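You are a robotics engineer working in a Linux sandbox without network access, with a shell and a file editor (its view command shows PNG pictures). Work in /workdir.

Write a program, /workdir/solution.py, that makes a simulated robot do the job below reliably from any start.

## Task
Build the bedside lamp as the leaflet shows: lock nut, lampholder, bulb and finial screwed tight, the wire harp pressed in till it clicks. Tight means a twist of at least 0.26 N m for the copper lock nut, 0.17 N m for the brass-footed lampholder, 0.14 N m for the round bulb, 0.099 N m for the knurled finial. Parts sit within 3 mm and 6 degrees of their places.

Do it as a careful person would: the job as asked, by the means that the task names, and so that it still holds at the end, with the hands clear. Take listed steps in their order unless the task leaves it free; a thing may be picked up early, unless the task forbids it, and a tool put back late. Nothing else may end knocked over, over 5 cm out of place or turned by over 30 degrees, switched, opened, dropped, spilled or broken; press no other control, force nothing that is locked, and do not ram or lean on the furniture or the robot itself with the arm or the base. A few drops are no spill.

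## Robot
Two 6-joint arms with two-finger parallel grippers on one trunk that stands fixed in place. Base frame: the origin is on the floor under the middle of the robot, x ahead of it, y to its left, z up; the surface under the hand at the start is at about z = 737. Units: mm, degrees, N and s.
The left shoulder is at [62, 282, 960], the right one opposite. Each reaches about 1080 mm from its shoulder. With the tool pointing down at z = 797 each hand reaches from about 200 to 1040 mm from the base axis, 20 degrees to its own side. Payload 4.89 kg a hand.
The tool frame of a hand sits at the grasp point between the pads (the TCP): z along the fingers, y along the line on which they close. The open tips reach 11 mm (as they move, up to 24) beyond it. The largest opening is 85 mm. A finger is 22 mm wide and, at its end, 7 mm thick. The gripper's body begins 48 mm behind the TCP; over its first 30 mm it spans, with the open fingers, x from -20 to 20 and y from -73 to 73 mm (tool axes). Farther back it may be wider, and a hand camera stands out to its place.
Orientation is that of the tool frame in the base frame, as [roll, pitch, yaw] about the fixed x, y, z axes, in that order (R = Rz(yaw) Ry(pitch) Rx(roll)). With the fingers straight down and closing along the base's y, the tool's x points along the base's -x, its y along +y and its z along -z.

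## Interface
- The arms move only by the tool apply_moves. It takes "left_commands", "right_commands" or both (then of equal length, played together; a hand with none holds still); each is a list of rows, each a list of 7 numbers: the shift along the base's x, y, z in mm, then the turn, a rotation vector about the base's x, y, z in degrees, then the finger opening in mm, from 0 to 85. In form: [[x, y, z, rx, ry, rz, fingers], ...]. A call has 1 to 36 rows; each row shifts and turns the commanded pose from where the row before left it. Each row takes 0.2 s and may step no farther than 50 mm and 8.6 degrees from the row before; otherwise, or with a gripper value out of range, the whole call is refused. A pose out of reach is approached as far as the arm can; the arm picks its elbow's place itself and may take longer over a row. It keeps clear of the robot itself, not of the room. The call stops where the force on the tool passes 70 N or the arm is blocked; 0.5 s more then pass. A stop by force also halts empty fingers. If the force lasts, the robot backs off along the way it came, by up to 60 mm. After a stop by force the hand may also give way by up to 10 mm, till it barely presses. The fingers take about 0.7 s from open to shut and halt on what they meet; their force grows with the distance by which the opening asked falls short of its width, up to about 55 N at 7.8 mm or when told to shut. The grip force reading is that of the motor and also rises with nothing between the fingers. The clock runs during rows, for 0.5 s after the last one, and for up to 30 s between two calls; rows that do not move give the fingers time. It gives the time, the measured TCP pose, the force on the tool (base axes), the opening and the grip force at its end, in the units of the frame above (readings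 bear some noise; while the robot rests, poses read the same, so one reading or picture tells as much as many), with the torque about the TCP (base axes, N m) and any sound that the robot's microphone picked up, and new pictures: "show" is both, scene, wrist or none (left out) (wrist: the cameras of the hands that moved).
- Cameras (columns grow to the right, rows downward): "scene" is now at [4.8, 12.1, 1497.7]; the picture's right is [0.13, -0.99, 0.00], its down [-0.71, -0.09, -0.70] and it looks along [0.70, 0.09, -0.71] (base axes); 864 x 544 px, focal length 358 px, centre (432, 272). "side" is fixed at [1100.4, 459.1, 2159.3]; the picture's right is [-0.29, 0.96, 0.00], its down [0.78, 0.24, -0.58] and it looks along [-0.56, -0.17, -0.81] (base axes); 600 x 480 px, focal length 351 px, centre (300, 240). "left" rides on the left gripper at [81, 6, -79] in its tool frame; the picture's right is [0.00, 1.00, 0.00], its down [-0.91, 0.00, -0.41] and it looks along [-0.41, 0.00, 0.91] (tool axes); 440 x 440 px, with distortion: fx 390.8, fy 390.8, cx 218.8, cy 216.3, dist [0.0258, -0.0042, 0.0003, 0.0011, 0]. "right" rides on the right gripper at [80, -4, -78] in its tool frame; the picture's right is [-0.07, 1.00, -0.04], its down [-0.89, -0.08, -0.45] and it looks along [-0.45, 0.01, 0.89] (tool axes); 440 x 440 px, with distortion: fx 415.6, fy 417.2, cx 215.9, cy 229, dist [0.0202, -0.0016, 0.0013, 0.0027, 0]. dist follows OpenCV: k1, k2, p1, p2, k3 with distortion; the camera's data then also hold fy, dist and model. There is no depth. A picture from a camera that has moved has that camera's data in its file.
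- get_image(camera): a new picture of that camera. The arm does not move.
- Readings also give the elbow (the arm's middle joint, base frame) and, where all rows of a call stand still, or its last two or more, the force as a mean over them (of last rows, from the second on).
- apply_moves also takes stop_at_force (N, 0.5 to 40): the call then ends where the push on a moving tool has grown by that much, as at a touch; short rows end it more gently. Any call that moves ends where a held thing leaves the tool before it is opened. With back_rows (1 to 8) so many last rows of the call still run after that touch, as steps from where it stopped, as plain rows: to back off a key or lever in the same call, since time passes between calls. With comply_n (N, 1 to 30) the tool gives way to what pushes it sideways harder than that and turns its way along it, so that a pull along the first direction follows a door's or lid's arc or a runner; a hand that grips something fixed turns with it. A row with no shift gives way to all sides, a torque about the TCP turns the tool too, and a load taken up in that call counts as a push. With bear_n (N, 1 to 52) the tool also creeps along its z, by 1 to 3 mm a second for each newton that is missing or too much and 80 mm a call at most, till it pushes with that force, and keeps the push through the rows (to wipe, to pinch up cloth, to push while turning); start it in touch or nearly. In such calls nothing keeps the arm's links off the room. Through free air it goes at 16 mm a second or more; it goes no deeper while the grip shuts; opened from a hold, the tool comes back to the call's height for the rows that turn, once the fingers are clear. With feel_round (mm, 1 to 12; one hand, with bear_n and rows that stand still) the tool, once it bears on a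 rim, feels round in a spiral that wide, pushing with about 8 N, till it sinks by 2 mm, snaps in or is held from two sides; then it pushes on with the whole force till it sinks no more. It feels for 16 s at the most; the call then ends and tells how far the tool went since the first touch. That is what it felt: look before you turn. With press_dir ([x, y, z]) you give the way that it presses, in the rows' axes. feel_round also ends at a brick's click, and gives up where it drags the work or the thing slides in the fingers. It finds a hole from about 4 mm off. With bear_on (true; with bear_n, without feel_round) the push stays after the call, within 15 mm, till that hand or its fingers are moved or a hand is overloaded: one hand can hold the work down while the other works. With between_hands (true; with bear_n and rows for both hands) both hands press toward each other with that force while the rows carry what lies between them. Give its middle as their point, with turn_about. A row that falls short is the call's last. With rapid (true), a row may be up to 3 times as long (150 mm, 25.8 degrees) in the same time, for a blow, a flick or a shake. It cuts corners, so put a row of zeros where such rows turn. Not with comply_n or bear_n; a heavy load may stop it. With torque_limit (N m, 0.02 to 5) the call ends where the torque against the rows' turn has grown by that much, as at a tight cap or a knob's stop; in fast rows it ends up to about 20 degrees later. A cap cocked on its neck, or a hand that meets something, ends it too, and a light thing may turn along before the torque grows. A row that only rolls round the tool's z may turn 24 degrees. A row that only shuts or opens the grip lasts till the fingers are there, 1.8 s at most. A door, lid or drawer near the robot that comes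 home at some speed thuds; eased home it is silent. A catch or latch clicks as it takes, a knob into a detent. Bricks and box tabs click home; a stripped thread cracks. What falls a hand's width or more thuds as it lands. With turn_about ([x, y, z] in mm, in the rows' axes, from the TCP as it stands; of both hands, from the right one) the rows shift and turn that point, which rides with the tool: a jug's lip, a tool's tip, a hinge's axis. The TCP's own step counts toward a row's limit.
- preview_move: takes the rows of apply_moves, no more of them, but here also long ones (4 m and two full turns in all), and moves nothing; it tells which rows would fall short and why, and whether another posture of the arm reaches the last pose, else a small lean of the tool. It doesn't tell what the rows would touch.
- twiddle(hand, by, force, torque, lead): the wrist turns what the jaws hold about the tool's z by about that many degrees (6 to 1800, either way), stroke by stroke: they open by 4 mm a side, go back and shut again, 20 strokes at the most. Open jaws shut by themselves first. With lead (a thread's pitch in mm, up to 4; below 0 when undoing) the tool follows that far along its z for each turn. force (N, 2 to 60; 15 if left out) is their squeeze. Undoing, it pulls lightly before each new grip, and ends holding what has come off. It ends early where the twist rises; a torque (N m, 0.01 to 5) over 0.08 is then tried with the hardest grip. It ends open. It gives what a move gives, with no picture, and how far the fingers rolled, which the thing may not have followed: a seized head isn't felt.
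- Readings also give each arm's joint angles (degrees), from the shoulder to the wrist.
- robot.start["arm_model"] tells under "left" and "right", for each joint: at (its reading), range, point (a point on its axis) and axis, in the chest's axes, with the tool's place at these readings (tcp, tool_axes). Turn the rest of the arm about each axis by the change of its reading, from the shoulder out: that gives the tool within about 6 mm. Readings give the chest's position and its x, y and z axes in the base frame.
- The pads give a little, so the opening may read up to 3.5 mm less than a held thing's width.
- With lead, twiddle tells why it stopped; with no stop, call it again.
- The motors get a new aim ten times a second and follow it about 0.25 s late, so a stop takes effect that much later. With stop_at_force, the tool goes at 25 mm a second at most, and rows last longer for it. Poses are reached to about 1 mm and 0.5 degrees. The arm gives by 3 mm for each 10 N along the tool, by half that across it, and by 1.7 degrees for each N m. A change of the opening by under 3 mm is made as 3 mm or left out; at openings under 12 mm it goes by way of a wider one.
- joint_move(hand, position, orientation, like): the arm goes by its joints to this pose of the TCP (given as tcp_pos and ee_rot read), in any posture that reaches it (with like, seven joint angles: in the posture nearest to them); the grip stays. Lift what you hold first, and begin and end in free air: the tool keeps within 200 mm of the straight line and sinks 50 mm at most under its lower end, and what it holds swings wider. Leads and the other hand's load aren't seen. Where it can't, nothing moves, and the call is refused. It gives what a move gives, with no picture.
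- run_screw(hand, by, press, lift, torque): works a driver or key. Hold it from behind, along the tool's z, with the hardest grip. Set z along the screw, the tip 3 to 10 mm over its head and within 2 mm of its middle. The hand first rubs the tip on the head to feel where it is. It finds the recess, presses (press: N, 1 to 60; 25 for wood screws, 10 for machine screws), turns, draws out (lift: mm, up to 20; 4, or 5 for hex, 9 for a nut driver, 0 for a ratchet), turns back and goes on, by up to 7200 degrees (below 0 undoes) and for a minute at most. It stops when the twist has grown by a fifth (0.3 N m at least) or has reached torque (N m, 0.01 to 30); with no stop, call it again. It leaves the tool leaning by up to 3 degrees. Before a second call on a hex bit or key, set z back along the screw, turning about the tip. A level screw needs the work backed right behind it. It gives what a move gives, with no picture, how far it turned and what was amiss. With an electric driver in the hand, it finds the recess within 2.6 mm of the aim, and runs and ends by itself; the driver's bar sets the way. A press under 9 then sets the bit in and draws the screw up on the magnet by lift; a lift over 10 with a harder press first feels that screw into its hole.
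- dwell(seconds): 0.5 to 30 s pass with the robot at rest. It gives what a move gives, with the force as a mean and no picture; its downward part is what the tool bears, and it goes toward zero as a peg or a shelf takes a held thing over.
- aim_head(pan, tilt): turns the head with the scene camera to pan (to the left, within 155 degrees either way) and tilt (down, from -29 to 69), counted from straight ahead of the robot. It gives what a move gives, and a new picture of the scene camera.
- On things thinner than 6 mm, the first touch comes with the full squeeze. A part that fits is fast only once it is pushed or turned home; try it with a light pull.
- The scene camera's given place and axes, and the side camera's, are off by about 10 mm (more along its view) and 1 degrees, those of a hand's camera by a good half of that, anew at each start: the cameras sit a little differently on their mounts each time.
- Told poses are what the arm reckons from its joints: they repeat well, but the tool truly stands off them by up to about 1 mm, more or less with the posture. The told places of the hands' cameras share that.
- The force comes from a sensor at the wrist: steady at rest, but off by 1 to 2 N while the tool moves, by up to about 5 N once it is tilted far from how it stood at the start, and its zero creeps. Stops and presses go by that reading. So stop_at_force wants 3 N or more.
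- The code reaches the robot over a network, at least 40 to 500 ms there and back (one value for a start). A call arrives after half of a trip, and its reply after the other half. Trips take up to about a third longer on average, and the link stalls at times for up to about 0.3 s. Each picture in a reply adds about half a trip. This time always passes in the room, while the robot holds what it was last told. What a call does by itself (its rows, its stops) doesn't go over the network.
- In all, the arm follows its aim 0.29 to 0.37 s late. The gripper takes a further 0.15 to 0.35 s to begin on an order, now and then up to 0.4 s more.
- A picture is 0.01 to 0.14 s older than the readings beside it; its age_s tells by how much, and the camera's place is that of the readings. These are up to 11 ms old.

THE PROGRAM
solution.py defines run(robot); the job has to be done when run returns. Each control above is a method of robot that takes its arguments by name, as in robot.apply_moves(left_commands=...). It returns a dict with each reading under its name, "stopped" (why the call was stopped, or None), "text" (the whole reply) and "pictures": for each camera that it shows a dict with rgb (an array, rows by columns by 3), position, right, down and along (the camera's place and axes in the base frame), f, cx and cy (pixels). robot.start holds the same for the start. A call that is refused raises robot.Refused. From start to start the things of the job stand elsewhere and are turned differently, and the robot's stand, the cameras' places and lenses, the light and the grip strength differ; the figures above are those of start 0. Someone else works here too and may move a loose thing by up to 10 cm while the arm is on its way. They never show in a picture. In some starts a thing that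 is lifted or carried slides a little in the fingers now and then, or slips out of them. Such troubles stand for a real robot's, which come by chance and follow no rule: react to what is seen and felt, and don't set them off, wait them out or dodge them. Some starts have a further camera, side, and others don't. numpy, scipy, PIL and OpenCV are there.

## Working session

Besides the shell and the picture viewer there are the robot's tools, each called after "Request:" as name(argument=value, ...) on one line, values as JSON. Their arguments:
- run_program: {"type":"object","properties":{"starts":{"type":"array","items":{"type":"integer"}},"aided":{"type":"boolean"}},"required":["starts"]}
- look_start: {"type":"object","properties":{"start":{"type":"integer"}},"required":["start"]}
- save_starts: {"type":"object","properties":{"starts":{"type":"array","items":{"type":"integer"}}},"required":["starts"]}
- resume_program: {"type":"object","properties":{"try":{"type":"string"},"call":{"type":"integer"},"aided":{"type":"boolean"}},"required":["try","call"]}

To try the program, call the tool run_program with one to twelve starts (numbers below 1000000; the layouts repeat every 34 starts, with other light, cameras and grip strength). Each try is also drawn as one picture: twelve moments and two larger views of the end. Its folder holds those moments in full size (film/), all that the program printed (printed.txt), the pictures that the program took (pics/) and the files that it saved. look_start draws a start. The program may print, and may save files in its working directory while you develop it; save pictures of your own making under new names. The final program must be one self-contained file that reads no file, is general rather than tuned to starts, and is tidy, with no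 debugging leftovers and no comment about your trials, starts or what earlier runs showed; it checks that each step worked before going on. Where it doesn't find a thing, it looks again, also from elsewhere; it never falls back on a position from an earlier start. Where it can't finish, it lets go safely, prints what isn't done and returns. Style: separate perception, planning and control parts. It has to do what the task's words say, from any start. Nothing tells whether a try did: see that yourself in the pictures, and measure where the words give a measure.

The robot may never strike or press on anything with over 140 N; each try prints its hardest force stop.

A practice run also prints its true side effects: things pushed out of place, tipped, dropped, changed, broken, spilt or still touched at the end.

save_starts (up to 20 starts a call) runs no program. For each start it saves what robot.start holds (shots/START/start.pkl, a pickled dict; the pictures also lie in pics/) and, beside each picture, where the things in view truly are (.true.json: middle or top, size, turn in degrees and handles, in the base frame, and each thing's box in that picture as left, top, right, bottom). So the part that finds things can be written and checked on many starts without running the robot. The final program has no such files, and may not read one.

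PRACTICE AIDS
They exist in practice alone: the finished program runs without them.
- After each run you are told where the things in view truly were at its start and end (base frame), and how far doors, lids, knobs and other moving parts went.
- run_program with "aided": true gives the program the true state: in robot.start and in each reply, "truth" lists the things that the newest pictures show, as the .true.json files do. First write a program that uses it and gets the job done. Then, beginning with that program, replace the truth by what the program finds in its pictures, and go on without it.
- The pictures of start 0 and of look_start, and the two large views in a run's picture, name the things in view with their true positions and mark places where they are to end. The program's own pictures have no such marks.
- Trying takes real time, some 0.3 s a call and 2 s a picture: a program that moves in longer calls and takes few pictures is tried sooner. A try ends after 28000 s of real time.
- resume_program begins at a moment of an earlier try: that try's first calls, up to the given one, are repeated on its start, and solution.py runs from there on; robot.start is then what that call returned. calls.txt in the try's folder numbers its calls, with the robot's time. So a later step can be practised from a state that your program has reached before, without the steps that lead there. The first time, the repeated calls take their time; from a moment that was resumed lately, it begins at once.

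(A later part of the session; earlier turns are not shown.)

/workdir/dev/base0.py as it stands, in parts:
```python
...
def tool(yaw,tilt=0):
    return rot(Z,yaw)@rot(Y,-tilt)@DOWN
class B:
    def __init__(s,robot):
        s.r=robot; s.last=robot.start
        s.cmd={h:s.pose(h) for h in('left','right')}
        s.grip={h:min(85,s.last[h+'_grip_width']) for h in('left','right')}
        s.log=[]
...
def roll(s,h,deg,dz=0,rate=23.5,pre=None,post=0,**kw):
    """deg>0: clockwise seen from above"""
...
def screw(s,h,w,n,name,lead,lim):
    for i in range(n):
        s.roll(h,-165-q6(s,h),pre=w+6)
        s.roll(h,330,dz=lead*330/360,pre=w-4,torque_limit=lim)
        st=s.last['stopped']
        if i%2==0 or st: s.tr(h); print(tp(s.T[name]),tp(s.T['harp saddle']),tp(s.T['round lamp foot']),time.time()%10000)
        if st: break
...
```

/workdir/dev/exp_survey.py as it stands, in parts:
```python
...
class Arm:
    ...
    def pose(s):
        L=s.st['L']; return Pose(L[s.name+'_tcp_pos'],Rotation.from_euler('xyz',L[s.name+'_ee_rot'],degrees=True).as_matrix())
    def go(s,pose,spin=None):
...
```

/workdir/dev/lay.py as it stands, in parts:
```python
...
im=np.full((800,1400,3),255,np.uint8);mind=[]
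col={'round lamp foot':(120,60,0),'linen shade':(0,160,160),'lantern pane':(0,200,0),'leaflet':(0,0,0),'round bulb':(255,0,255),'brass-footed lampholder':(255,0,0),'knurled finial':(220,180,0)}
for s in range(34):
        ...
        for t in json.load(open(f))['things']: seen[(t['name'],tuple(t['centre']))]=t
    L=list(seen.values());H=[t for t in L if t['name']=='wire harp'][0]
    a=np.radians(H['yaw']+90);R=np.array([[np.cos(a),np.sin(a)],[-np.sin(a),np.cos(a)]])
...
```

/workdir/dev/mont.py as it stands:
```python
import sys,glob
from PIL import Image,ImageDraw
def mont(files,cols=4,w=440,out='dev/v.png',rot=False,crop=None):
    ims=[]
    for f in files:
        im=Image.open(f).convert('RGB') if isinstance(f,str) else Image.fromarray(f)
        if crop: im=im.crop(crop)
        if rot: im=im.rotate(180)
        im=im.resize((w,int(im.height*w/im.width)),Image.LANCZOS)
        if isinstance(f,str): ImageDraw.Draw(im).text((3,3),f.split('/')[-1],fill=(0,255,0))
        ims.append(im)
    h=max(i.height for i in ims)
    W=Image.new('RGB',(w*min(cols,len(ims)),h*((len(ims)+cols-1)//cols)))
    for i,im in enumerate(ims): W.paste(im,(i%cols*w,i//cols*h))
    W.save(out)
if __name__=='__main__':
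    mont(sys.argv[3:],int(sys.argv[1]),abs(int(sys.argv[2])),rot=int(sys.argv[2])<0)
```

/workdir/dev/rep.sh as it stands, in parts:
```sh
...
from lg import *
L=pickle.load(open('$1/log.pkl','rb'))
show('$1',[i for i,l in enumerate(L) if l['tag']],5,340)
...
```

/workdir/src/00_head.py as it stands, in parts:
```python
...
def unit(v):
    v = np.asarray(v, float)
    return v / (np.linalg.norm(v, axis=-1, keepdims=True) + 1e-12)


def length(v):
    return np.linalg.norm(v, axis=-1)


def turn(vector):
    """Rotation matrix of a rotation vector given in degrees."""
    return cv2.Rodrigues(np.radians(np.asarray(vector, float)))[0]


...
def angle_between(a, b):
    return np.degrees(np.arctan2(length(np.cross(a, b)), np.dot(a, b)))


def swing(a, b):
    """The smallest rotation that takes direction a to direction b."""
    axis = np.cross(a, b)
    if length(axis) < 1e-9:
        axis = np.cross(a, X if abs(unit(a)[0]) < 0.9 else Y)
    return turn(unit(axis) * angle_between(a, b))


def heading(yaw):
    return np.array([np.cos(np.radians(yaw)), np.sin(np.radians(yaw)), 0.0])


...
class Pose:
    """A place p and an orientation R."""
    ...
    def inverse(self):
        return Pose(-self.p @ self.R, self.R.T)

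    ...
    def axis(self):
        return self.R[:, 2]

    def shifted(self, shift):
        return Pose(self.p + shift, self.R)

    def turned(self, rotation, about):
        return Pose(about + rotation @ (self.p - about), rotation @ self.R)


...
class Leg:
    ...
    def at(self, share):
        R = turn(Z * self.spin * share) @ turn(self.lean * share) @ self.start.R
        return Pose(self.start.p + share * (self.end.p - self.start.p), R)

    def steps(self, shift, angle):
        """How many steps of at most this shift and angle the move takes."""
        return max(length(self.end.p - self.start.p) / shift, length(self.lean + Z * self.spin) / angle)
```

View /workdir/dev/v.png

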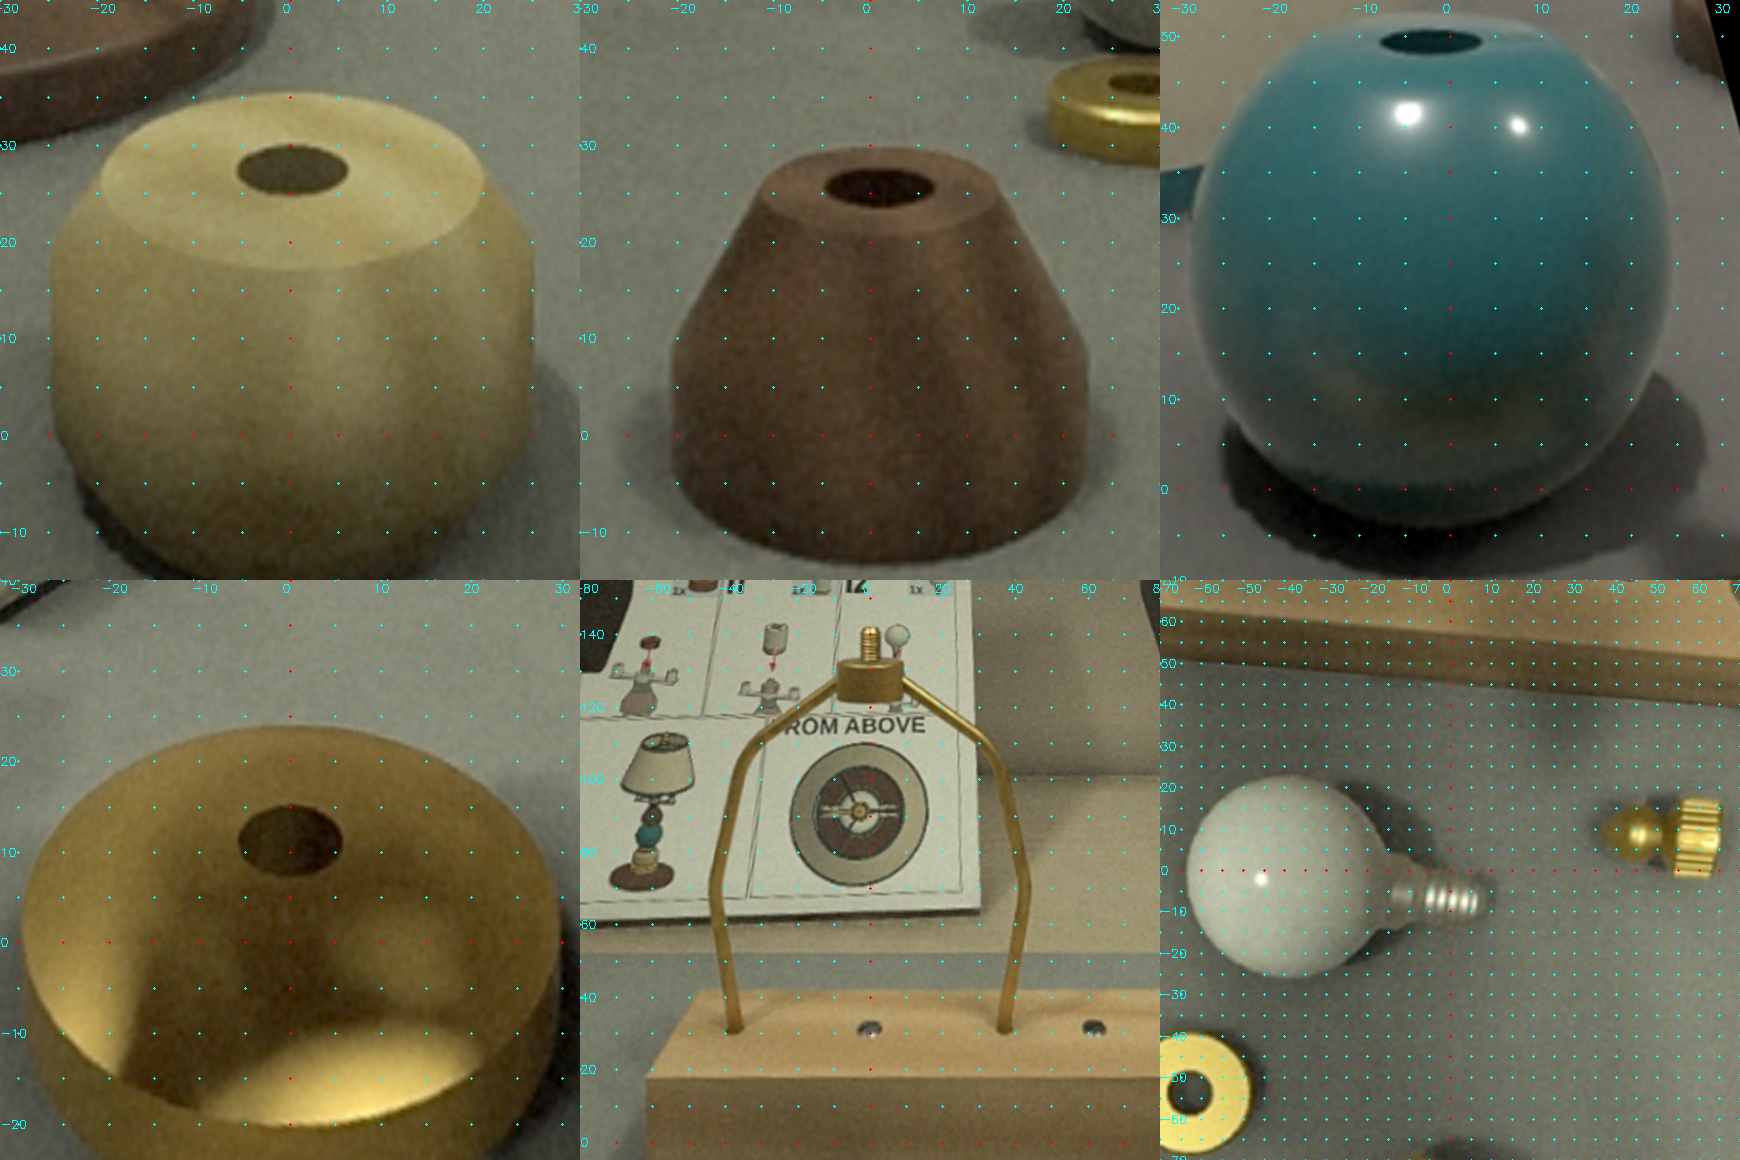

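```bash
cd /workdir
cat > src/10_models.py <<'E'


# ======================================================================================
# Models: the parts
# ======================================================================================

GRAIN = 2.5  # spacing of the sample points on a shape

# How each material looks beside the grey mat: log(red/green), log(blue/green), log(brightness),
# then the spread of each.
MATERIALS = {
    'brass': (0.25, -1.0, 0.1, 0.1, 0.3, 0.6),
    'maple': (0.15, -0.4, 0.3, 0.1, 0.15, 0.4),
    'walnut': (0.35, -0.25, -0.5, 0.15, 0.15, 0.4),
    'copper': (0.7, -0.4, -0.3, 0.2, 0.2, 0.4),
    'teal': (-0.8, 0.05, -0.3, 0.4, 0.1, 0.4),
    'linen': (0.03, -0.2, 0.1, 0.05, 0.1, 0.4),
    'beech': (0.3, -0.45, 0.1, 0.1, 0.15, 0.5),
    'white': (0.0, -0.05, 0.5, 0.05, 0.07, 0.35),
    'steel': (0.0, -0.03, 0.2, 0.05, 0.07, 0.5),
    'black': (0.0, 0.0, -0.8, 0.07, 0.1, 0.5),
    'hole': (0.1, -0.3, -1.2, 0.3, 0.4, 0.6),
}
MATERIAL_NAMES = list(MATERIALS)


def _shares(size):
    count = max(1, int(np.ceil(size / GRAIN)))
    return (np.arange(count) + 0.5) / count


def lathe(profile, material, pose=Pose(), sides=32, stretch=(1, 1, 1)):
    """Edge and surface samples of a turned solid.

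    The profile is a closed loop of (radius, height[, material from here on]) that runs out
    along the bottom, up the outside and back along the top; the closing piece is the bore.
    """
    ring = np.array([heading((k + 0.5) * 360 / sides) for k in range(sides)])
    grid = pose(np.array([(ring * v[0] + Z * v[1]) * stretch for v in profile]))
    above = np.roll(grid, -1, 0)
    beside, opposite = np.roll(grid, -1, 1), np.roll(above, -1, 1)
    areas = np.cross(opposite - grid, above - beside) / 2
    normals = unit(areas)
    paints = list(itertools.accumulate(profile, lambda last, v: v[2] if len(v) > 2 else last, initial=material))[1:]
    paints[-1] = 'hole'
    edges, skin = [], []
    for i in range(len(profile)):
        for end, other, seam in ((beside[i], normals[i - 1], paints[i] != paints[i - 1]),
                                 (above[i], np.roll(normals[i], 1, 0), False)):
            span = end - grid[i]
            sharp = seam | ((normals[i] * other).sum(1) < 0.68)
            shares = _shares(length(span).max())
            edges += [np.c_[grid[i] + s * span, span / len(shares), normals[i], other, sharp] for s in shares]
        across = max(length(beside[i] - grid[i]).max(), length(opposite[i] - above[i]).max())
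        cells = list(itertools.product(_shares(length(above[i] - grid[i]).max()), _shares(across)))
        for a, b in cells if across else ():
            points = (1 - a) * ((1 - b) * grid[i] + b * beside[i]) + a * ((1 - b) * above[i] + b * opposite[i])
            skin.append(np.c_[points, areas[i] / len(cells), np.full(sides, MATERIAL_NAMES.index(paints[i]))])
    return np.vstack(edges), np.vstack(skin)


def tube(bore, radius, low, high, material, pose=Pose(), **options):
    return lathe([(bore, low), (radius, low), (radius, high), (bore, high)], material, pose, **options)


def box(low, high, material):
    half = (np.array(high) - low) / 2
    middle = Pose((half + low) * [1, 1, 0])
    return tube(0, 2 ** 0.5, low[2], high[2], material, middle, sides=4, stretch=(half[0], half[1], 1))


def wire(points, radius, material):
    points = np.array(points, float)
    pieces = []
    for a, b in zip(points, points[1:]):
        edges, skin = tube(0, radius, 0, length(b - a), material, Pose(a, swing(Z, b - a)), sides=10)
        pieces.append((edges[abs(unit(edges[:, 3:6]) @ unit(b - a)) > 0.9], skin))
    return pieces


def arc(radius, centre, low, high, count=10):
    """Profile points of a sphere between two heights."""
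    angles = np.linspace(*np.arcsin((np.array([low, high]) - centre) / radius), count)
    return [(round(radius * np.cos(a), 3), centre + radius * np.sin(a)) for a in angles]


class Shape:
    """Solids joined into one body, at the kit's nominal size."""

    def __init__(self, *solids):
        self.edges = np.vstack([edges for edges, _ in solids])
        self.skin = np.vstack([skin for _, skin in solids])
        self.points = self.skin[:, :3]
        self.middle = (self.edges[:, :3].min(0) + self.edges[:, :3].max(0)) / 2
        self.height = self.edges[:, 2].max()
        self.reach = length(self.points - self.middle).max()


BORE = 5.5
FOOT_HEIGHT, ROD_RADIUS, ROD_TOP = 22, 5.1, 190
SOCKET_X = 36
HARP_HUB = (115, 124)
SHADE_HUB = 91
GLOBE = (22.4, 48)

FOOT = Shape(lathe([(0, 0), (62, 0), (62, 11), (50, 19), (30, FOOT_HEIGHT), (ROD_RADIUS, FOOT_HEIGHT, 'brass'),
                    (ROD_RADIUS, ROD_TOP), (0, ROD_TOP)], 'walnut', sides=40))
CUP = Shape(lathe([(BORE, 0), (28, 0), (28, 5), (20, 9.5), (11, 12), (BORE, 12)], 'brass'))
BARREL = Shape(lathe([(BORE, 0), (19, 0), (24, 7), (24, 21), (19, 28), (BORE, 28)], 'maple'))
RING = Shape(tube(BORE, 15, 0, 8, 'brass'))
BALL = Shape(lathe([(BORE, 0), *arc(26, 22, 0, 44), (BORE, 44)], 'teal'))
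CONE = Shape(lathe([(BORE, 0), (21, 0), (21, 10), (12, 26), (BORE, 26)], 'walnut'))
SLEEVE = Shape(tube(BORE, 10, 0, 14, 'black'))
NUT = Shape(tube(BORE, 12, 0, 10, 'copper'))
SADDLE = Shape(tube(BORE, 10, 0, 9, 'steel'), box((8, -6.3, 0), (42.5, 6.3, 3), 'steel'),
               box((-42.5, -6.3, 0), (-8, 6.3, 3), 'steel'),
               *(tube(2.6, 6.3, 3, 16, 'steel', Pose(X * x), sides=20) for x in (-SOCKET_X, SOCKET_X)))
HOLDER = Shape(lathe([(BORE, 0), (12, 0), (15.5, 4), (15.5, 9, 'white'), (15.5, 42), (8, 42)], 'brass'))
BULB = Shape(lathe([(0, 0), (4.3, 0), (4.3, 14), (7, 14), (7, 21), (*arc(*GLOBE, 28, 70.4)[0], 'white'),
                    *arc(*GLOBE, 28, 70.39, 14)[1:], (0, 70.4)], 'steel'))
FINIAL = Shape(lathe([(3, 0), (9, 0), (9, 9), (4, 10), (4, 12), (7, 16), (7, 19), (4.5, 24), (0, 27)], 'brass', sides=20))
HARP = Shape(tube(0, 9, *HARP_HUB, 'brass', sides=20), tube(0, 2.8, HARP_HUB[1], 135, 'brass', sides=12),
             *(piece for side in (-1, 1) for piece in wire(
                 [(side * x, 0, z) for x, z in ((SOCKET_X, 0), (SOCKET_X, 28), (42.3, 64), (36, 98), (30, 106), (9, 119))],
                 2, 'brass')))
BLOCK = Shape(box((-50, -16, 0), (112, 16, 30), 'beech'))
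SHADE = Shape(lathe([(74.5, 0), (76, 0), (74.6, 5, 'linen'), (50.4, 91, 'teal'), (49, 96), (47.5, 96)], 'teal', sides=48),
              tube(3.4, 11, SHADE_HUB - 2, SHADE_HUB + 1, 'brass', sides=20),
              *(piece for yaw in (0, 120, 240) for piece in wire(
                  [heading(yaw) * r + Z * SHADE_HUB for r in (11, 48)], 1.6, 'brass')))
E
cat > src/20_perception.py <<'E'


# ======================================================================================
# Perception
# ======================================================================================

class Camera:
    """What has been learnt about one hand camera: its mounting error and its colour cast."""

    def __init__(self):
        self.mount = Pose()
        self.grey = np.log([90.0, 90.0, 90.0])


class View:
    """One picture of a hand camera, with the maps that models are compared with."""

    DARK = 8.0  # grey levels added before ratios are taken, so that noise in the dark counts little

    def __init__(self, picture, camera, tool, opening):
        self.camera, self.tool = camera, tool
        self.rgb = np.ascontiguousarray(picture['rgb'])
        self.size = np.array(self.rgb.shape[1::-1])
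        self.told = Pose(picture['position'], Rotation.from_matrix(
            np.c_[picture['right'], picture['down'], picture['along']]).as_matrix())
        self.focal = np.array([picture['f'], picture.get('fy', picture['f'])])
        self.centre = np.array([picture['cx'], picture['cy']])
        self.distortion = np.array(picture.get('dist', np.zeros(5)), float)
        self.colour = np.log(cv2.GaussianBlur(self.rgb.astype('f'), (0, 0), 1.0) + self.DARK)
        self.slopes = self._slopes()
        self.clear = self._beside_fingers(opening)

    @property
    def pose(self):
        return self.told @ self.camera.mount

    def _slopes(self):
        """Slopes along both picture axes of brightness and two hues, in units of a faint edge."""
        smooth = cv2.GaussianBlur(self.rgb.astype('f'), (0, 0), 0.7)
        bands = smooth @ np.array([[0.33, 0.7, -0.4], [0.34, -0.7, -0.4], [0.33, 0.0, 0.8]], 'f')
        slopes = [cv2.Sobel(bands, -1, *order, scale=1 / 8) for order in ((1, 0), (0, 1))]
        noise = np.percentile(abs(slopes[0][::3, ::3]), 35, axis=(0, 1)).astype('f') / 0.45
        level = cv2.GaussianBlur(bands[..., 0], (0, 0), 3)[..., None]
        faint = np.hypot(4 * noise, 0.025 * (level + self.DARK))
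        return [slope / faint for slope in slopes]

    def _beside_fingers(self, opening):
        clear = np.ones(self.rgb.shape[:2], np.uint8)
        for corners in finger_boxes(opening):
            pixels, _ = self.project(self.tool(corners))
            cv2.fillConvexPoly(clear, cv2.convexHull(pixels.astype(np.int32)), 0)
        return clear

    def project(self, points):
        """Pixels and depths of points."""
        pose = self.pose
        local = (points - pose.p) @ pose.R
        x, y = (local[:, :2] / np.maximum(local[:, 2:], 5)).T
        k1, k2, p1, p2, k3 = self.distortion
        r2 = np.minimum(x * x + y * y, 1.2)
        gain = 1 + r2 * (k1 + r2 * (k2 + r2 * k3)) + 2 * np.clip(p1 * y + p2 * x, -0.01, 0.01)
        return np.c_[x * gain + p2 * r2, y * gain + p1 * r2] * self.focal + self.centre, local[:, 2]

    def rays(self, pixels):
        """Directions of pixels in the camera's own axes."""
        matrix = np.array([[self.focal[0], 0, self.centre[0]], [0, self.focal[1], self.centre[1]], [0, 0, 1]])
        flat = cv2.undistortPoints(np.asarray(pixels, float).reshape(-1, 1, 2), matrix, self.distortion)[:, 0]
        return np.c_[flat, np.ones(len(flat))]

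    def on_level(self, pixels, height):
        """Where the pixels' rays come down to a height."""
        pose = self.pose
        rays = self.rays(pixels) @ pose.R.T
        return pose.p + rays * ((height - pose.p[2]) / np.minimum(rays[:, 2:], -0.05))

    def shows(self, pixels):
        inside = ((pixels > 2) & (pixels < self.size - 3)).all(1)
        u, v = (pixels * inside[:, None]).astype(int).T
        return inside & (self.clear[v, u] > 0)

    def frames(self, thing):
        """Whether some of the thing may lie within the picture."""
        pixels, depth = self.project(thing.middle[None])
        margin = 0.7 * thing.reach * self.focal / max(depth[0], 20)
        return depth[0] > 20 and (abs(pixels[0] - self.size / 2) < self.size / 2 + margin).all()


def sample(image, pixels):
    grid = pixels.astype('f').reshape(len(pixels), -1, 2)
    values = cv2.remap(image, grid, None, cv2.INTER_LINEAR, borderMode=cv2.BORDER_REPLICATE)
    return values.reshape(*pixels.shape[:-1], -1)


class Cover:
    """A coarse depth picture of one thing, which tells what the thing hides in a view."""

    def __init__(self, thing, view):
        pixels, depth = view.project(thing.points)
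        self.cell = max(1.0, 1.2 * GRAIN * view.focal[0] / max(np.percentile(depth, 10), 40))
        self.limits = np.clip([pixels.min(0), pixels.max(0)], 0, view.size) + np.array([[-2], [2]]) * self.cell
        size = self._cells(self.limits[1:])
        nearest = np.full((size[0][0] + 1, size[1][0] + 1), 1e6, 'f')
        np.minimum.at(nearest, self._cells(pixels[depth > 5]), depth[depth > 5].astype('f'))
        self.nearest = nearest
        self.inner = cv2.dilate(nearest, np.ones((3, 3)))

    def _cells(self, pixels):
        return tuple(((np.clip(pixels, *self.limits) - self.limits[0]) / self.cell).astype(int).T)

    def hides(self, pixels, depth, own=False):
        return depth > (self.inner if own else self.nearest)[self._cells(pixels)] + (1.5 if own else 5)


def in_sight(thing, view, points, covers):
    """Pixels of points of the thing, and which of them nothing hides."""
    pixels, depth = view.project(points)
    seen = view.shows(pixels) & (depth > 20) & ~Cover(thing, view).hides(pixels, depth, own=True)
    for cover in covers:
        seen &= ~cover.hides(pixels, depth)
    return pixels, seen


class Outline:
    """The edges that a thing would show in a view."""

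    def __init__(self, thing, view, covers=()):
        edges = thing.shape.edges
        sight = thing.pose.inverse(view.pose.p) / thing.scale - edges[:, :3]
        first, second = (np.einsum('ij,ij->i', edges[:, k:k + 3], sight) > 0 for k in (6, 9))
        edges = edges[(first != second) | (first & (edges[:, 12] > 0))]
        self.edges = edges[in_sight(thing, view, thing.place(edges[:, :3]), covers)[1]]
        self.view = view
        self.follow(thing)

    def follow(self, thing):
        self.points = thing.place(self.edges[:, :3])
        self.pixels, self.depth = self.view.project(self.points)
        along = self.view.project(thing.place(self.edges[:, :3] + self.edges[:, 3:6]))[0] - self.pixels
        self.weights = length(along)
        self.normals = unit(along)[:, ::-1] * [1, -1]

    def slopes(self, offsets):
        """Squared slope of the picture across and along each edge, at offsets across it."""
        pixels = self.pixels[:, None] + self.normals[:, None] * offsets[:, None]
        su, sv = (sample(slope, pixels) for slope in self.view.slopes)
        nu, nv = self.normals.T[..., None, None]
        return ((su * nu + sv * nv) ** 2).sum(2), ((sv * nu - su * nv) ** 2).sum(2)

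    def support(self):
        """For each edge sample, how clearly the picture shows an edge there (-1 to 1)."""
        across, along = self.slopes(np.zeros(1))
        return ((across - 2 * along) / (across + 2 * along + 1))[:, 0]

    def gaps(self, reach):
        """Offsets in pixels to the most fitting edges of the picture, and how far to trust each."""
        offsets = np.arange(-reach - 1, reach + 1.1, 0.5)
        across, along = self.slopes(offsets)
        strength = np.sqrt(across)
        left, middle, right = strength[:, :-2], strength[:, 1:-1], strength[:, 2:]
        clarity = np.maximum((across - 3 * along) / (across + 3 * along + 2), 0)[:, 1:-1]
        merit = clarity * ((middle >= left) & (middle > right)) * np.exp(-0.5 * (offsets[1:-1] / reach) ** 2)
        best = (np.arange(len(merit)), merit.argmax(1))
        bend = np.maximum(2 * middle[best] - left[best] - right[best], 1e-6)
        return offsets[1:-1][best[1]] + np.clip(0.25 * (right[best] - left[best]) / bend, -0.3, 0.3), merit[best]

    def pull(self):
        """Pixels that each sample moves across its edge for a millimetre along each base axis."""
        pose = self.view.pose
        slant = (self.normals * (self.pixels - self.view.centre)).sum(1)
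        return np.c_[self.normals * self.view.focal, -slant] / self.depth[:, None] @ pose.R.T


@dataclass
class Freedom:
    """How far a fit may be expected to move a thing: mm along and degrees about three axes."""
    shift: tuple
    turn: tuple = (0, 0, 0)
    scale: float = 0.0
    axes: np.ndarray = field(default_factory=lambda: np.eye(3))
    pivot: np.ndarray = None


class Sight:
    """Views together with the known things that may hide something in them."""

    def __init__(self, views, others=()):
        self.views, self.others, self._covers = list(views), list(others), {}

    def of(self, thing):
        """The views that may show the thing, each with the covers that may lie before it."""
        for view in self.views:
            if view.frames(thing):
                eye = view.pose.p
                ray = unit(thing.middle - eye)
                before = [other for other in self.others
                          if length(np.cross(other.middle - eye, ray)) < other.reach + thing.reach]
                for other in before:
                    if (view, other) not in self._covers:
                        self._covers[view, other] = Cover(other, view)
                yield view, [self._covers[view, other] for other in before]

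    def fit(self, thing, freedom, reaches=(4, 2.5, 1.5)):
        """The thing moved so that its outline lies on the edges of the pictures."""
        spread = np.r_[freedom.shift, np.radians(freedom.turn), freedom.scale]
        pivot = thing.middle if freedom.pivot is None else freedom.pivot
        moved = np.zeros(7)
        for reach in reaches:
            outlines = [Outline(thing, view, covers) for view, covers in self.of(thing)]
            outlines = [outline for outline in outlines if len(outline.points) > 5]
            for _ in range(2 if outlines else 0):
                rows = []
                for outline in outlines:
                    outline.follow(thing)
                    gaps, trust = outline.gaps(reach)
                    pull = outline.pull()
                    rows.append(np.c_[pull @ freedom.axes, np.cross(outline.points - pivot, pull) @ freedom.axes,
                                      ((outline.points - thing.pose.p) * pull).sum(1), gaps, trust * outline.weights])
                rows = np.vstack(rows)
                step = robust_step(rows[:, :7] * spread, rows[:, 7], rows[:, 8] / 8, reach / 2.5, moved)
                moved += step
                step = step * spread
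                shift = freedom.axes @ step[:3]
                pose = thing.pose.turned(turn(freedom.axes @ np.degrees(step[3:6])), pivot).shifted(shift)
                thing, pivot = Thing(thing.kind, pose, thing.scale * (1 + step[6])), pivot + shift
        return thing

    def evidence(self, thing):
        """For each view: share of the outline in sight, how well edges agree, how well colours agree."""
        rows = []
        for view, covers in self.of(thing):
            outline = Outline(thing, view, covers)
            if len(outline.points) > 5:
                rows.append((outline.weights.sum(), np.average(outline.support(), weights=outline.weights + 1e-9), 0))
        return np.array(rows).reshape(-1, 3)


def robust_step(slopes, gaps, weights, tolerance, moved):
    """Least squares that discounts stray gaps, with a unit prior on the sum of all steps."""
    step = np.zeros(slopes.shape[1])
    for width in (3 * tolerance, 1.5 * tolerance, tolerance, tolerance):
        weighted = slopes.T * (weights / (1 + ((gaps - slopes @ step) / width) ** 2) ** 2)
        step = np.linalg.solve(weighted @ slopes + np.eye(len(step)), weighted @ gaps - moved)
    return step


def calibrate(camera, views):
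    """Finds the camera's mounting error from spots seen in several views; returns the spots in space."""
    sift = cv2.SIFT_create(900, contrastThreshold=0.015)
    spots = []
    for view in views:
        grey = cv2.cvtColor(view.rgb, cv2.COLOR_RGB2GRAY)
        grey = cv2.convertScaleAbs(grey, alpha=200 / max(np.percentile(grey, 99), 20))
        keys, marks = sift.detectAndCompute(grey, cv2.erode(view.clear, np.ones((25, 25))))
        if len(keys) > 8:
            spots.append((view.told, view.rays(np.array([key.pt for key in keys]) - 0.25), marks))
    pairs = [(i, j, spots[i][1][best.queryIdx], spots[j][1][best.trainIdx])
             for i, j in itertools.combinations(range(len(spots)), 2) if length(spots[i][0].p - spots[j][0].p) > 30
             for best, second in cv2.BFMatcher().knnMatch(spots[i][2], spots[j][2], k=2)
             if best.distance < 0.72 * second.distance]
    if len(pairs) < 40:
        return np.zeros((0, 3))
    first, second, rays_a, rays_b = map(np.array, zip(*pairs))
    axes, places = np.array([s[0].R for s in spots]), np.array([s[0].p for s in spots])

    def crossing(error):
        """By how many pixels each pair of rays misses, where it crosses and how far ahead."""
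        R, p = axes @ turn(error[3:]), places + axes @ error[:3]
        a, b = np.einsum('nij,nj->ni', R[first], rays_a), np.einsum('nij,nj->ni', R[second], rays_b)
        normal, base = np.cross(a, b), p[second] - p[first]
        size = length(normal) + 1e-9
        ta, tb = ((np.cross(base, ray) * normal).sum(1) / size ** 2 for ray in (b, a))
        miss = (base * normal).sum(1) / size / np.hypot(ta, tb) * views[0].focal[0]
        return miss, p[first] + a * ta[:, None], np.minimum(ta, tb)

    error = np.zeros(6)
    miss, _, ahead = crossing(error)
    likely = (abs(miss) < 25) & (ahead > 80)
    for tolerance in (4, 1.2, 0.4):
        error = least_squares(lambda e: np.r_[crossing(e)[0][likely], e / [20, 20, 25, 2, 2, 2]],
                              error, loss='cauchy', f_scale=tolerance).x
    camera.mount = Pose(error[:3], turn(error[3:]))
    miss, points, ahead = crossing(error)
    return points[(abs(miss) < 0.6) & (ahead > 80)]
E
cat > src/12_tmp.py <<'E'

@dataclass(eq=False)
class Kind:
    name: str
    shape: Shape

class Thing:
    """A part of some kind, at a pose and a scale."""

    def __init__(self, kind, pose, scale):
        self.kind, self.shape, self.pose, self.scale = kind, kind.shape, pose, scale
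        self.middle = self.place(self.shape.middle)
        self.reach = self.shape.reach * scale

    def place(self, points):
        return self.pose(np.asarray(points) * self.scale)

    @property
    def points(self):
        return self.place(self.shape.points)

def fingertip(opening):
    return -33 + np.sqrt(57 ** 2 - (opening / 2 - 6) ** 2)

def finger_boxes(opening):
    tip=fingertip(opening); w=opening/2
    return [np.array(list(itertools.product((-11,11),(s*w,s*(w+t)),(tip-a,tip-b)))) for s in(-1,1) for t,a,b in((7,0,38),(14,7,50))]
KINDS={n:Kind(n,globals()[n.upper()]) for n in 'foot cup barrel ring ball cone sleeve saddle nut holder bulb harp shade finial block'.split()}
E
cat > dev/data.py <<'E'
import sys,glob,pickle,os,time,numpy as np,cv2
sys.path.insert(0,'/workdir/dev')
np.set_printoptions(suppress=True,precision=2,linewidth=170)
from mont import mont
_src=''.join(open(f).read() for f in sorted(glob.glob('/workdir/src/*.py')))
open(f'/tmp/built{os.getpid()}.py','w').write(_src);os.replace(f'/tmp/built{os.getpid()}.py','/workdir/dev/built.py')
from built import *
import built
NAMES={'round lamp foot':'foot','brass foot cup':'cup','maple barrel':'barrel','brass ring':'ring','glazed ball':'ball','walnut cone':'cone','black neck sleeve':'sleeve','harp saddle':'saddle','linen shade':'shade','copper lock nut':'nut','brass-footed lampholder':'holder','round bulb':'bulb','wire harp':'harp','knurled finial':'finial'}
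RUNS=[f'runs/015_start{i}' for i in range(1,5)]+[f'runs/016_start{i}' for i in range(5,17)]
def mkview(l,cams):
    h=l['cam'];S=l['state']
    v=View(l['pic'],cams[h],Pose(S[h+'_tcp_pos'],Rotation.from_euler('xyz',S[h+'_ee_rot'],degrees=True).as_matrix()),S[h+'_grip_width']);v.l=l;return v
def load(run,recal=False):
    L=[l for l in pickle.load(open(run+'/log.pkl','rb')) if l['cam'] in('left','right')]
    if '005' in run: L=L[9:]
    cams={h:Camera() for h in('left','right')}
    f=run+'/cal.pkl'
    if recal or not os.path.exists(f):
        V=[mkview(l,cams) for l in L];C={}
        for h in cams:
            pts=calibrate(cams[h],[v for v in V if v.camera is cams[h]]);C[h]=(cams[h].mount.p,cams[h].mount.R,pts)
        pickle.dump(C,open(f,'wb'))
    C=pickle.load(open(f,'rb'))
    for h in cams: cams[h].mount=Pose(*C[h][:2]);cams[h].spots=C[h][2]
    V=[mkview(l,cams) for l in L]
    T={}
    for l in L:
        for t in l['truth']:
            if t['name'] in NAMES: T[NAMES[t['name']],tuple(t['centre']) if 'ring' in t['name'] else 0]=t
    return V,[(k[0],t) for k,t in T.items()],cams
def overlay(view,things,centre=None,N=400,covers=(),gain=1.5,half=None):
    th=things[0];px,d=view.project((th.middle if centre is None else centre)[None]);half=(half or th.reach*1.15)*view.focal[0]/d[0];z=N/2/half
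    M=np.array([[-z,0,N/2+z*px[0,0]],[0,-z,N/2+z*px[0,1]]])
    im=cv2.warpAffine(view.rgb,M,(N,N),flags=cv2.INTER_CUBIC);im=np.clip(255*(im/255.)**(1/gain),0,255).astype('u1')
    for t in things:
        for p in Outline(t,view,covers).pixels@M[:,:2].T+M[:,2]:
            u,v=int(round(p[0])),int(round(p[1]))
            if 0<u<N-1 and 0<v<N-1: im[v-1:v+1,u-1:u+1]=(255,0,255)
    return im
def from_truth(n,t,scale,V,yaws=None):
    "fit starting at the true place"
    k=KINDS[n];best=None;S=Sight(V)
    if yaws is None: yaws=range(0,360,20) if t['tilt']>20 else range(0,120,10) if n=='shade' else [t['yaw']]
    for yaw in yaws:
        R=turn(Z*yaw)@turn(Y*(t['tilt'] if t['tilt']>20 else 0));th=Thing(k,Pose(t['centre']-R@k.shape.middle*scale,R),scale)
        e=S.evidence(th);sc=np.average(e[:,1],weights=e[:,0])
        if best is None or sc>best[0]:best=(sc,th)
    return best[1]
E
cat > dev/t1.py <<'E'
from data import *
V,T,cams=load('runs/005_start0');ims=[]
want=dict(a.split(':') for a in sys.argv[1:])
for n,t in T:
    if n not in want: continue
    W=V[5:] if n=='holder' else V
    th=from_truth(n,t,1.025,W);S=Sight(W);t0=time.time()
    f=S.fit(th,Freedom((3,3,1),(0,0,10) if t['tilt']<1 else (5,5,10)));e=S.evidence(f)
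    print(n,f.middle-t['centre'],angle_between(f.pose.axis,Z).round(1),len(e),np.average(e[:,1],weights=e[:,0]).round(2),round(time.time()-t0,2))
    ims+=[overlay(V[int(i)-10],[f],N=470) for i in want[n].split(',') if V[int(i)-10].frames(f)]
mont(ims,4,470)
E
python3 dev/t1.py foot:22,23 cup:13 ring:22 nut:24 saddle:15,14 holder:15,17 bulb:16 finial:16,19
```

```text
/workdir/dev/built.py:199: RuntimeWarning: invalid value encountered in arcsin
  angles = np.linspace(*np.arcsin((np.array([low, high]) - centre) / radius), count)
Traceback (most recent call last):
  File "/workdir/dev/t1.py", line 1, in <module>
    from data import *
  File "/workdir/dev/data.py", line 7, in <module>
    from built import *
  File "/workdir/dev/built.py", line 235, in <module>
    BULB = Shape(lathe([(0, 0), (4.3, 0), (4.3, 14), (7, 14), (7, 21), (*arc(*GLOBE, 28, 70.4)[0], 'white'),
                 ~~~~~^^^^^^^^^^^^^^^^^^^^^^^^^^^^^^^^^^^^^^^^^^^^^^^^^^^^^^^^^^^^^^^^^^^^^^^^^^^^^^^^^^^^^^
  File "/workdir/dev/built.py", line 168, in lathe
    shares = _shares(length(span).max())
  File "/workdir/dev/built.py", line 144, in _shares
    count = max(1, int(np.ceil(size / GRAIN)))
                   ~~~^^^^^^^^^^^^^^^^^^^^^^^
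ValueError: cannot convert float NaN to integer
```

View /workdir/dev/v.png

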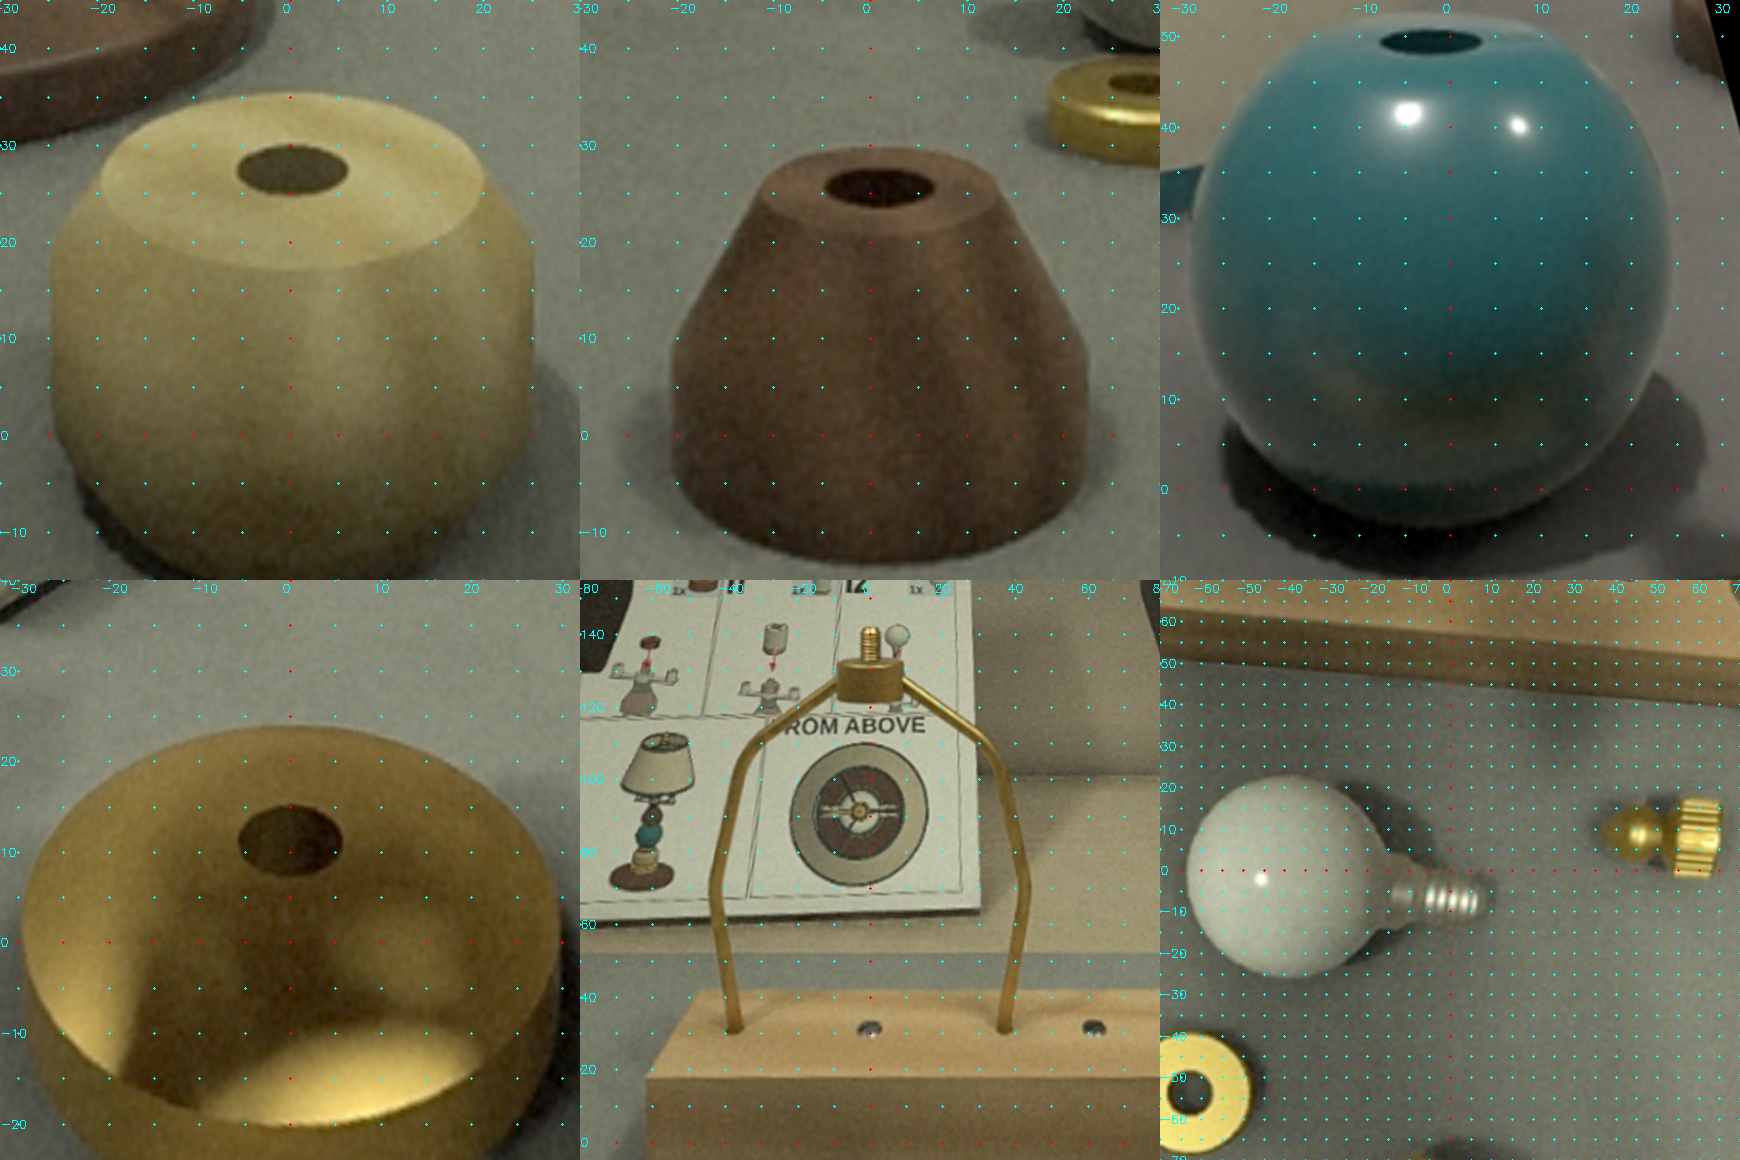

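```bash
cd /workdir && python3 - <<'E'
s=open('src/10_models.py').read()
s=s.replace("""(7, 21), (*arc(*GLOBE, 28, 70.4)[0], 'white'),
                    *arc(*GLOBE, 28, 70.39, 14)[1:], (0, 70.4)], 'steel'))""","""(7, 22, 'white'), *arc(*GLOBE, 28, 70, 13), (0, 70.4)], 'steel'))""")
open('src/10_models.py','w').write(s)
E
rm dev/v.png; python3 dev/t1.py foot:22,23 cup:13 ring:22 nut:24 saddle:15,14 holder:15,17 bulb:16 finial:16,19
```

```text
foot [-0.41 -0.45 -1.02] 0.0 12 0.57 0.2
cup [-0.61 -0.02 -0.15] 0.0 5 0.67 0.04
ring [-0.12  0.64 -0.61] 0.0 9 0.77 0.05
ring [ 0.53 -0.8  -1.11] 0.0 6 0.58 0.04
saddle [-0.72 -0.21 -1.46] 0.0 8 0.46 0.08
nut [ 0.22 -0.48 -0.75] 0.0 9 0.6 0.05
holder [-0.02 -0.42 -1.16] 90.3 5 0.74 0.04
bulb [-0.69  0.32 -1.35] 67.8 10 0.27 0.08
finial [-0.16  0.17 -0.7 ] 100.3 9 0.41 0.05
```

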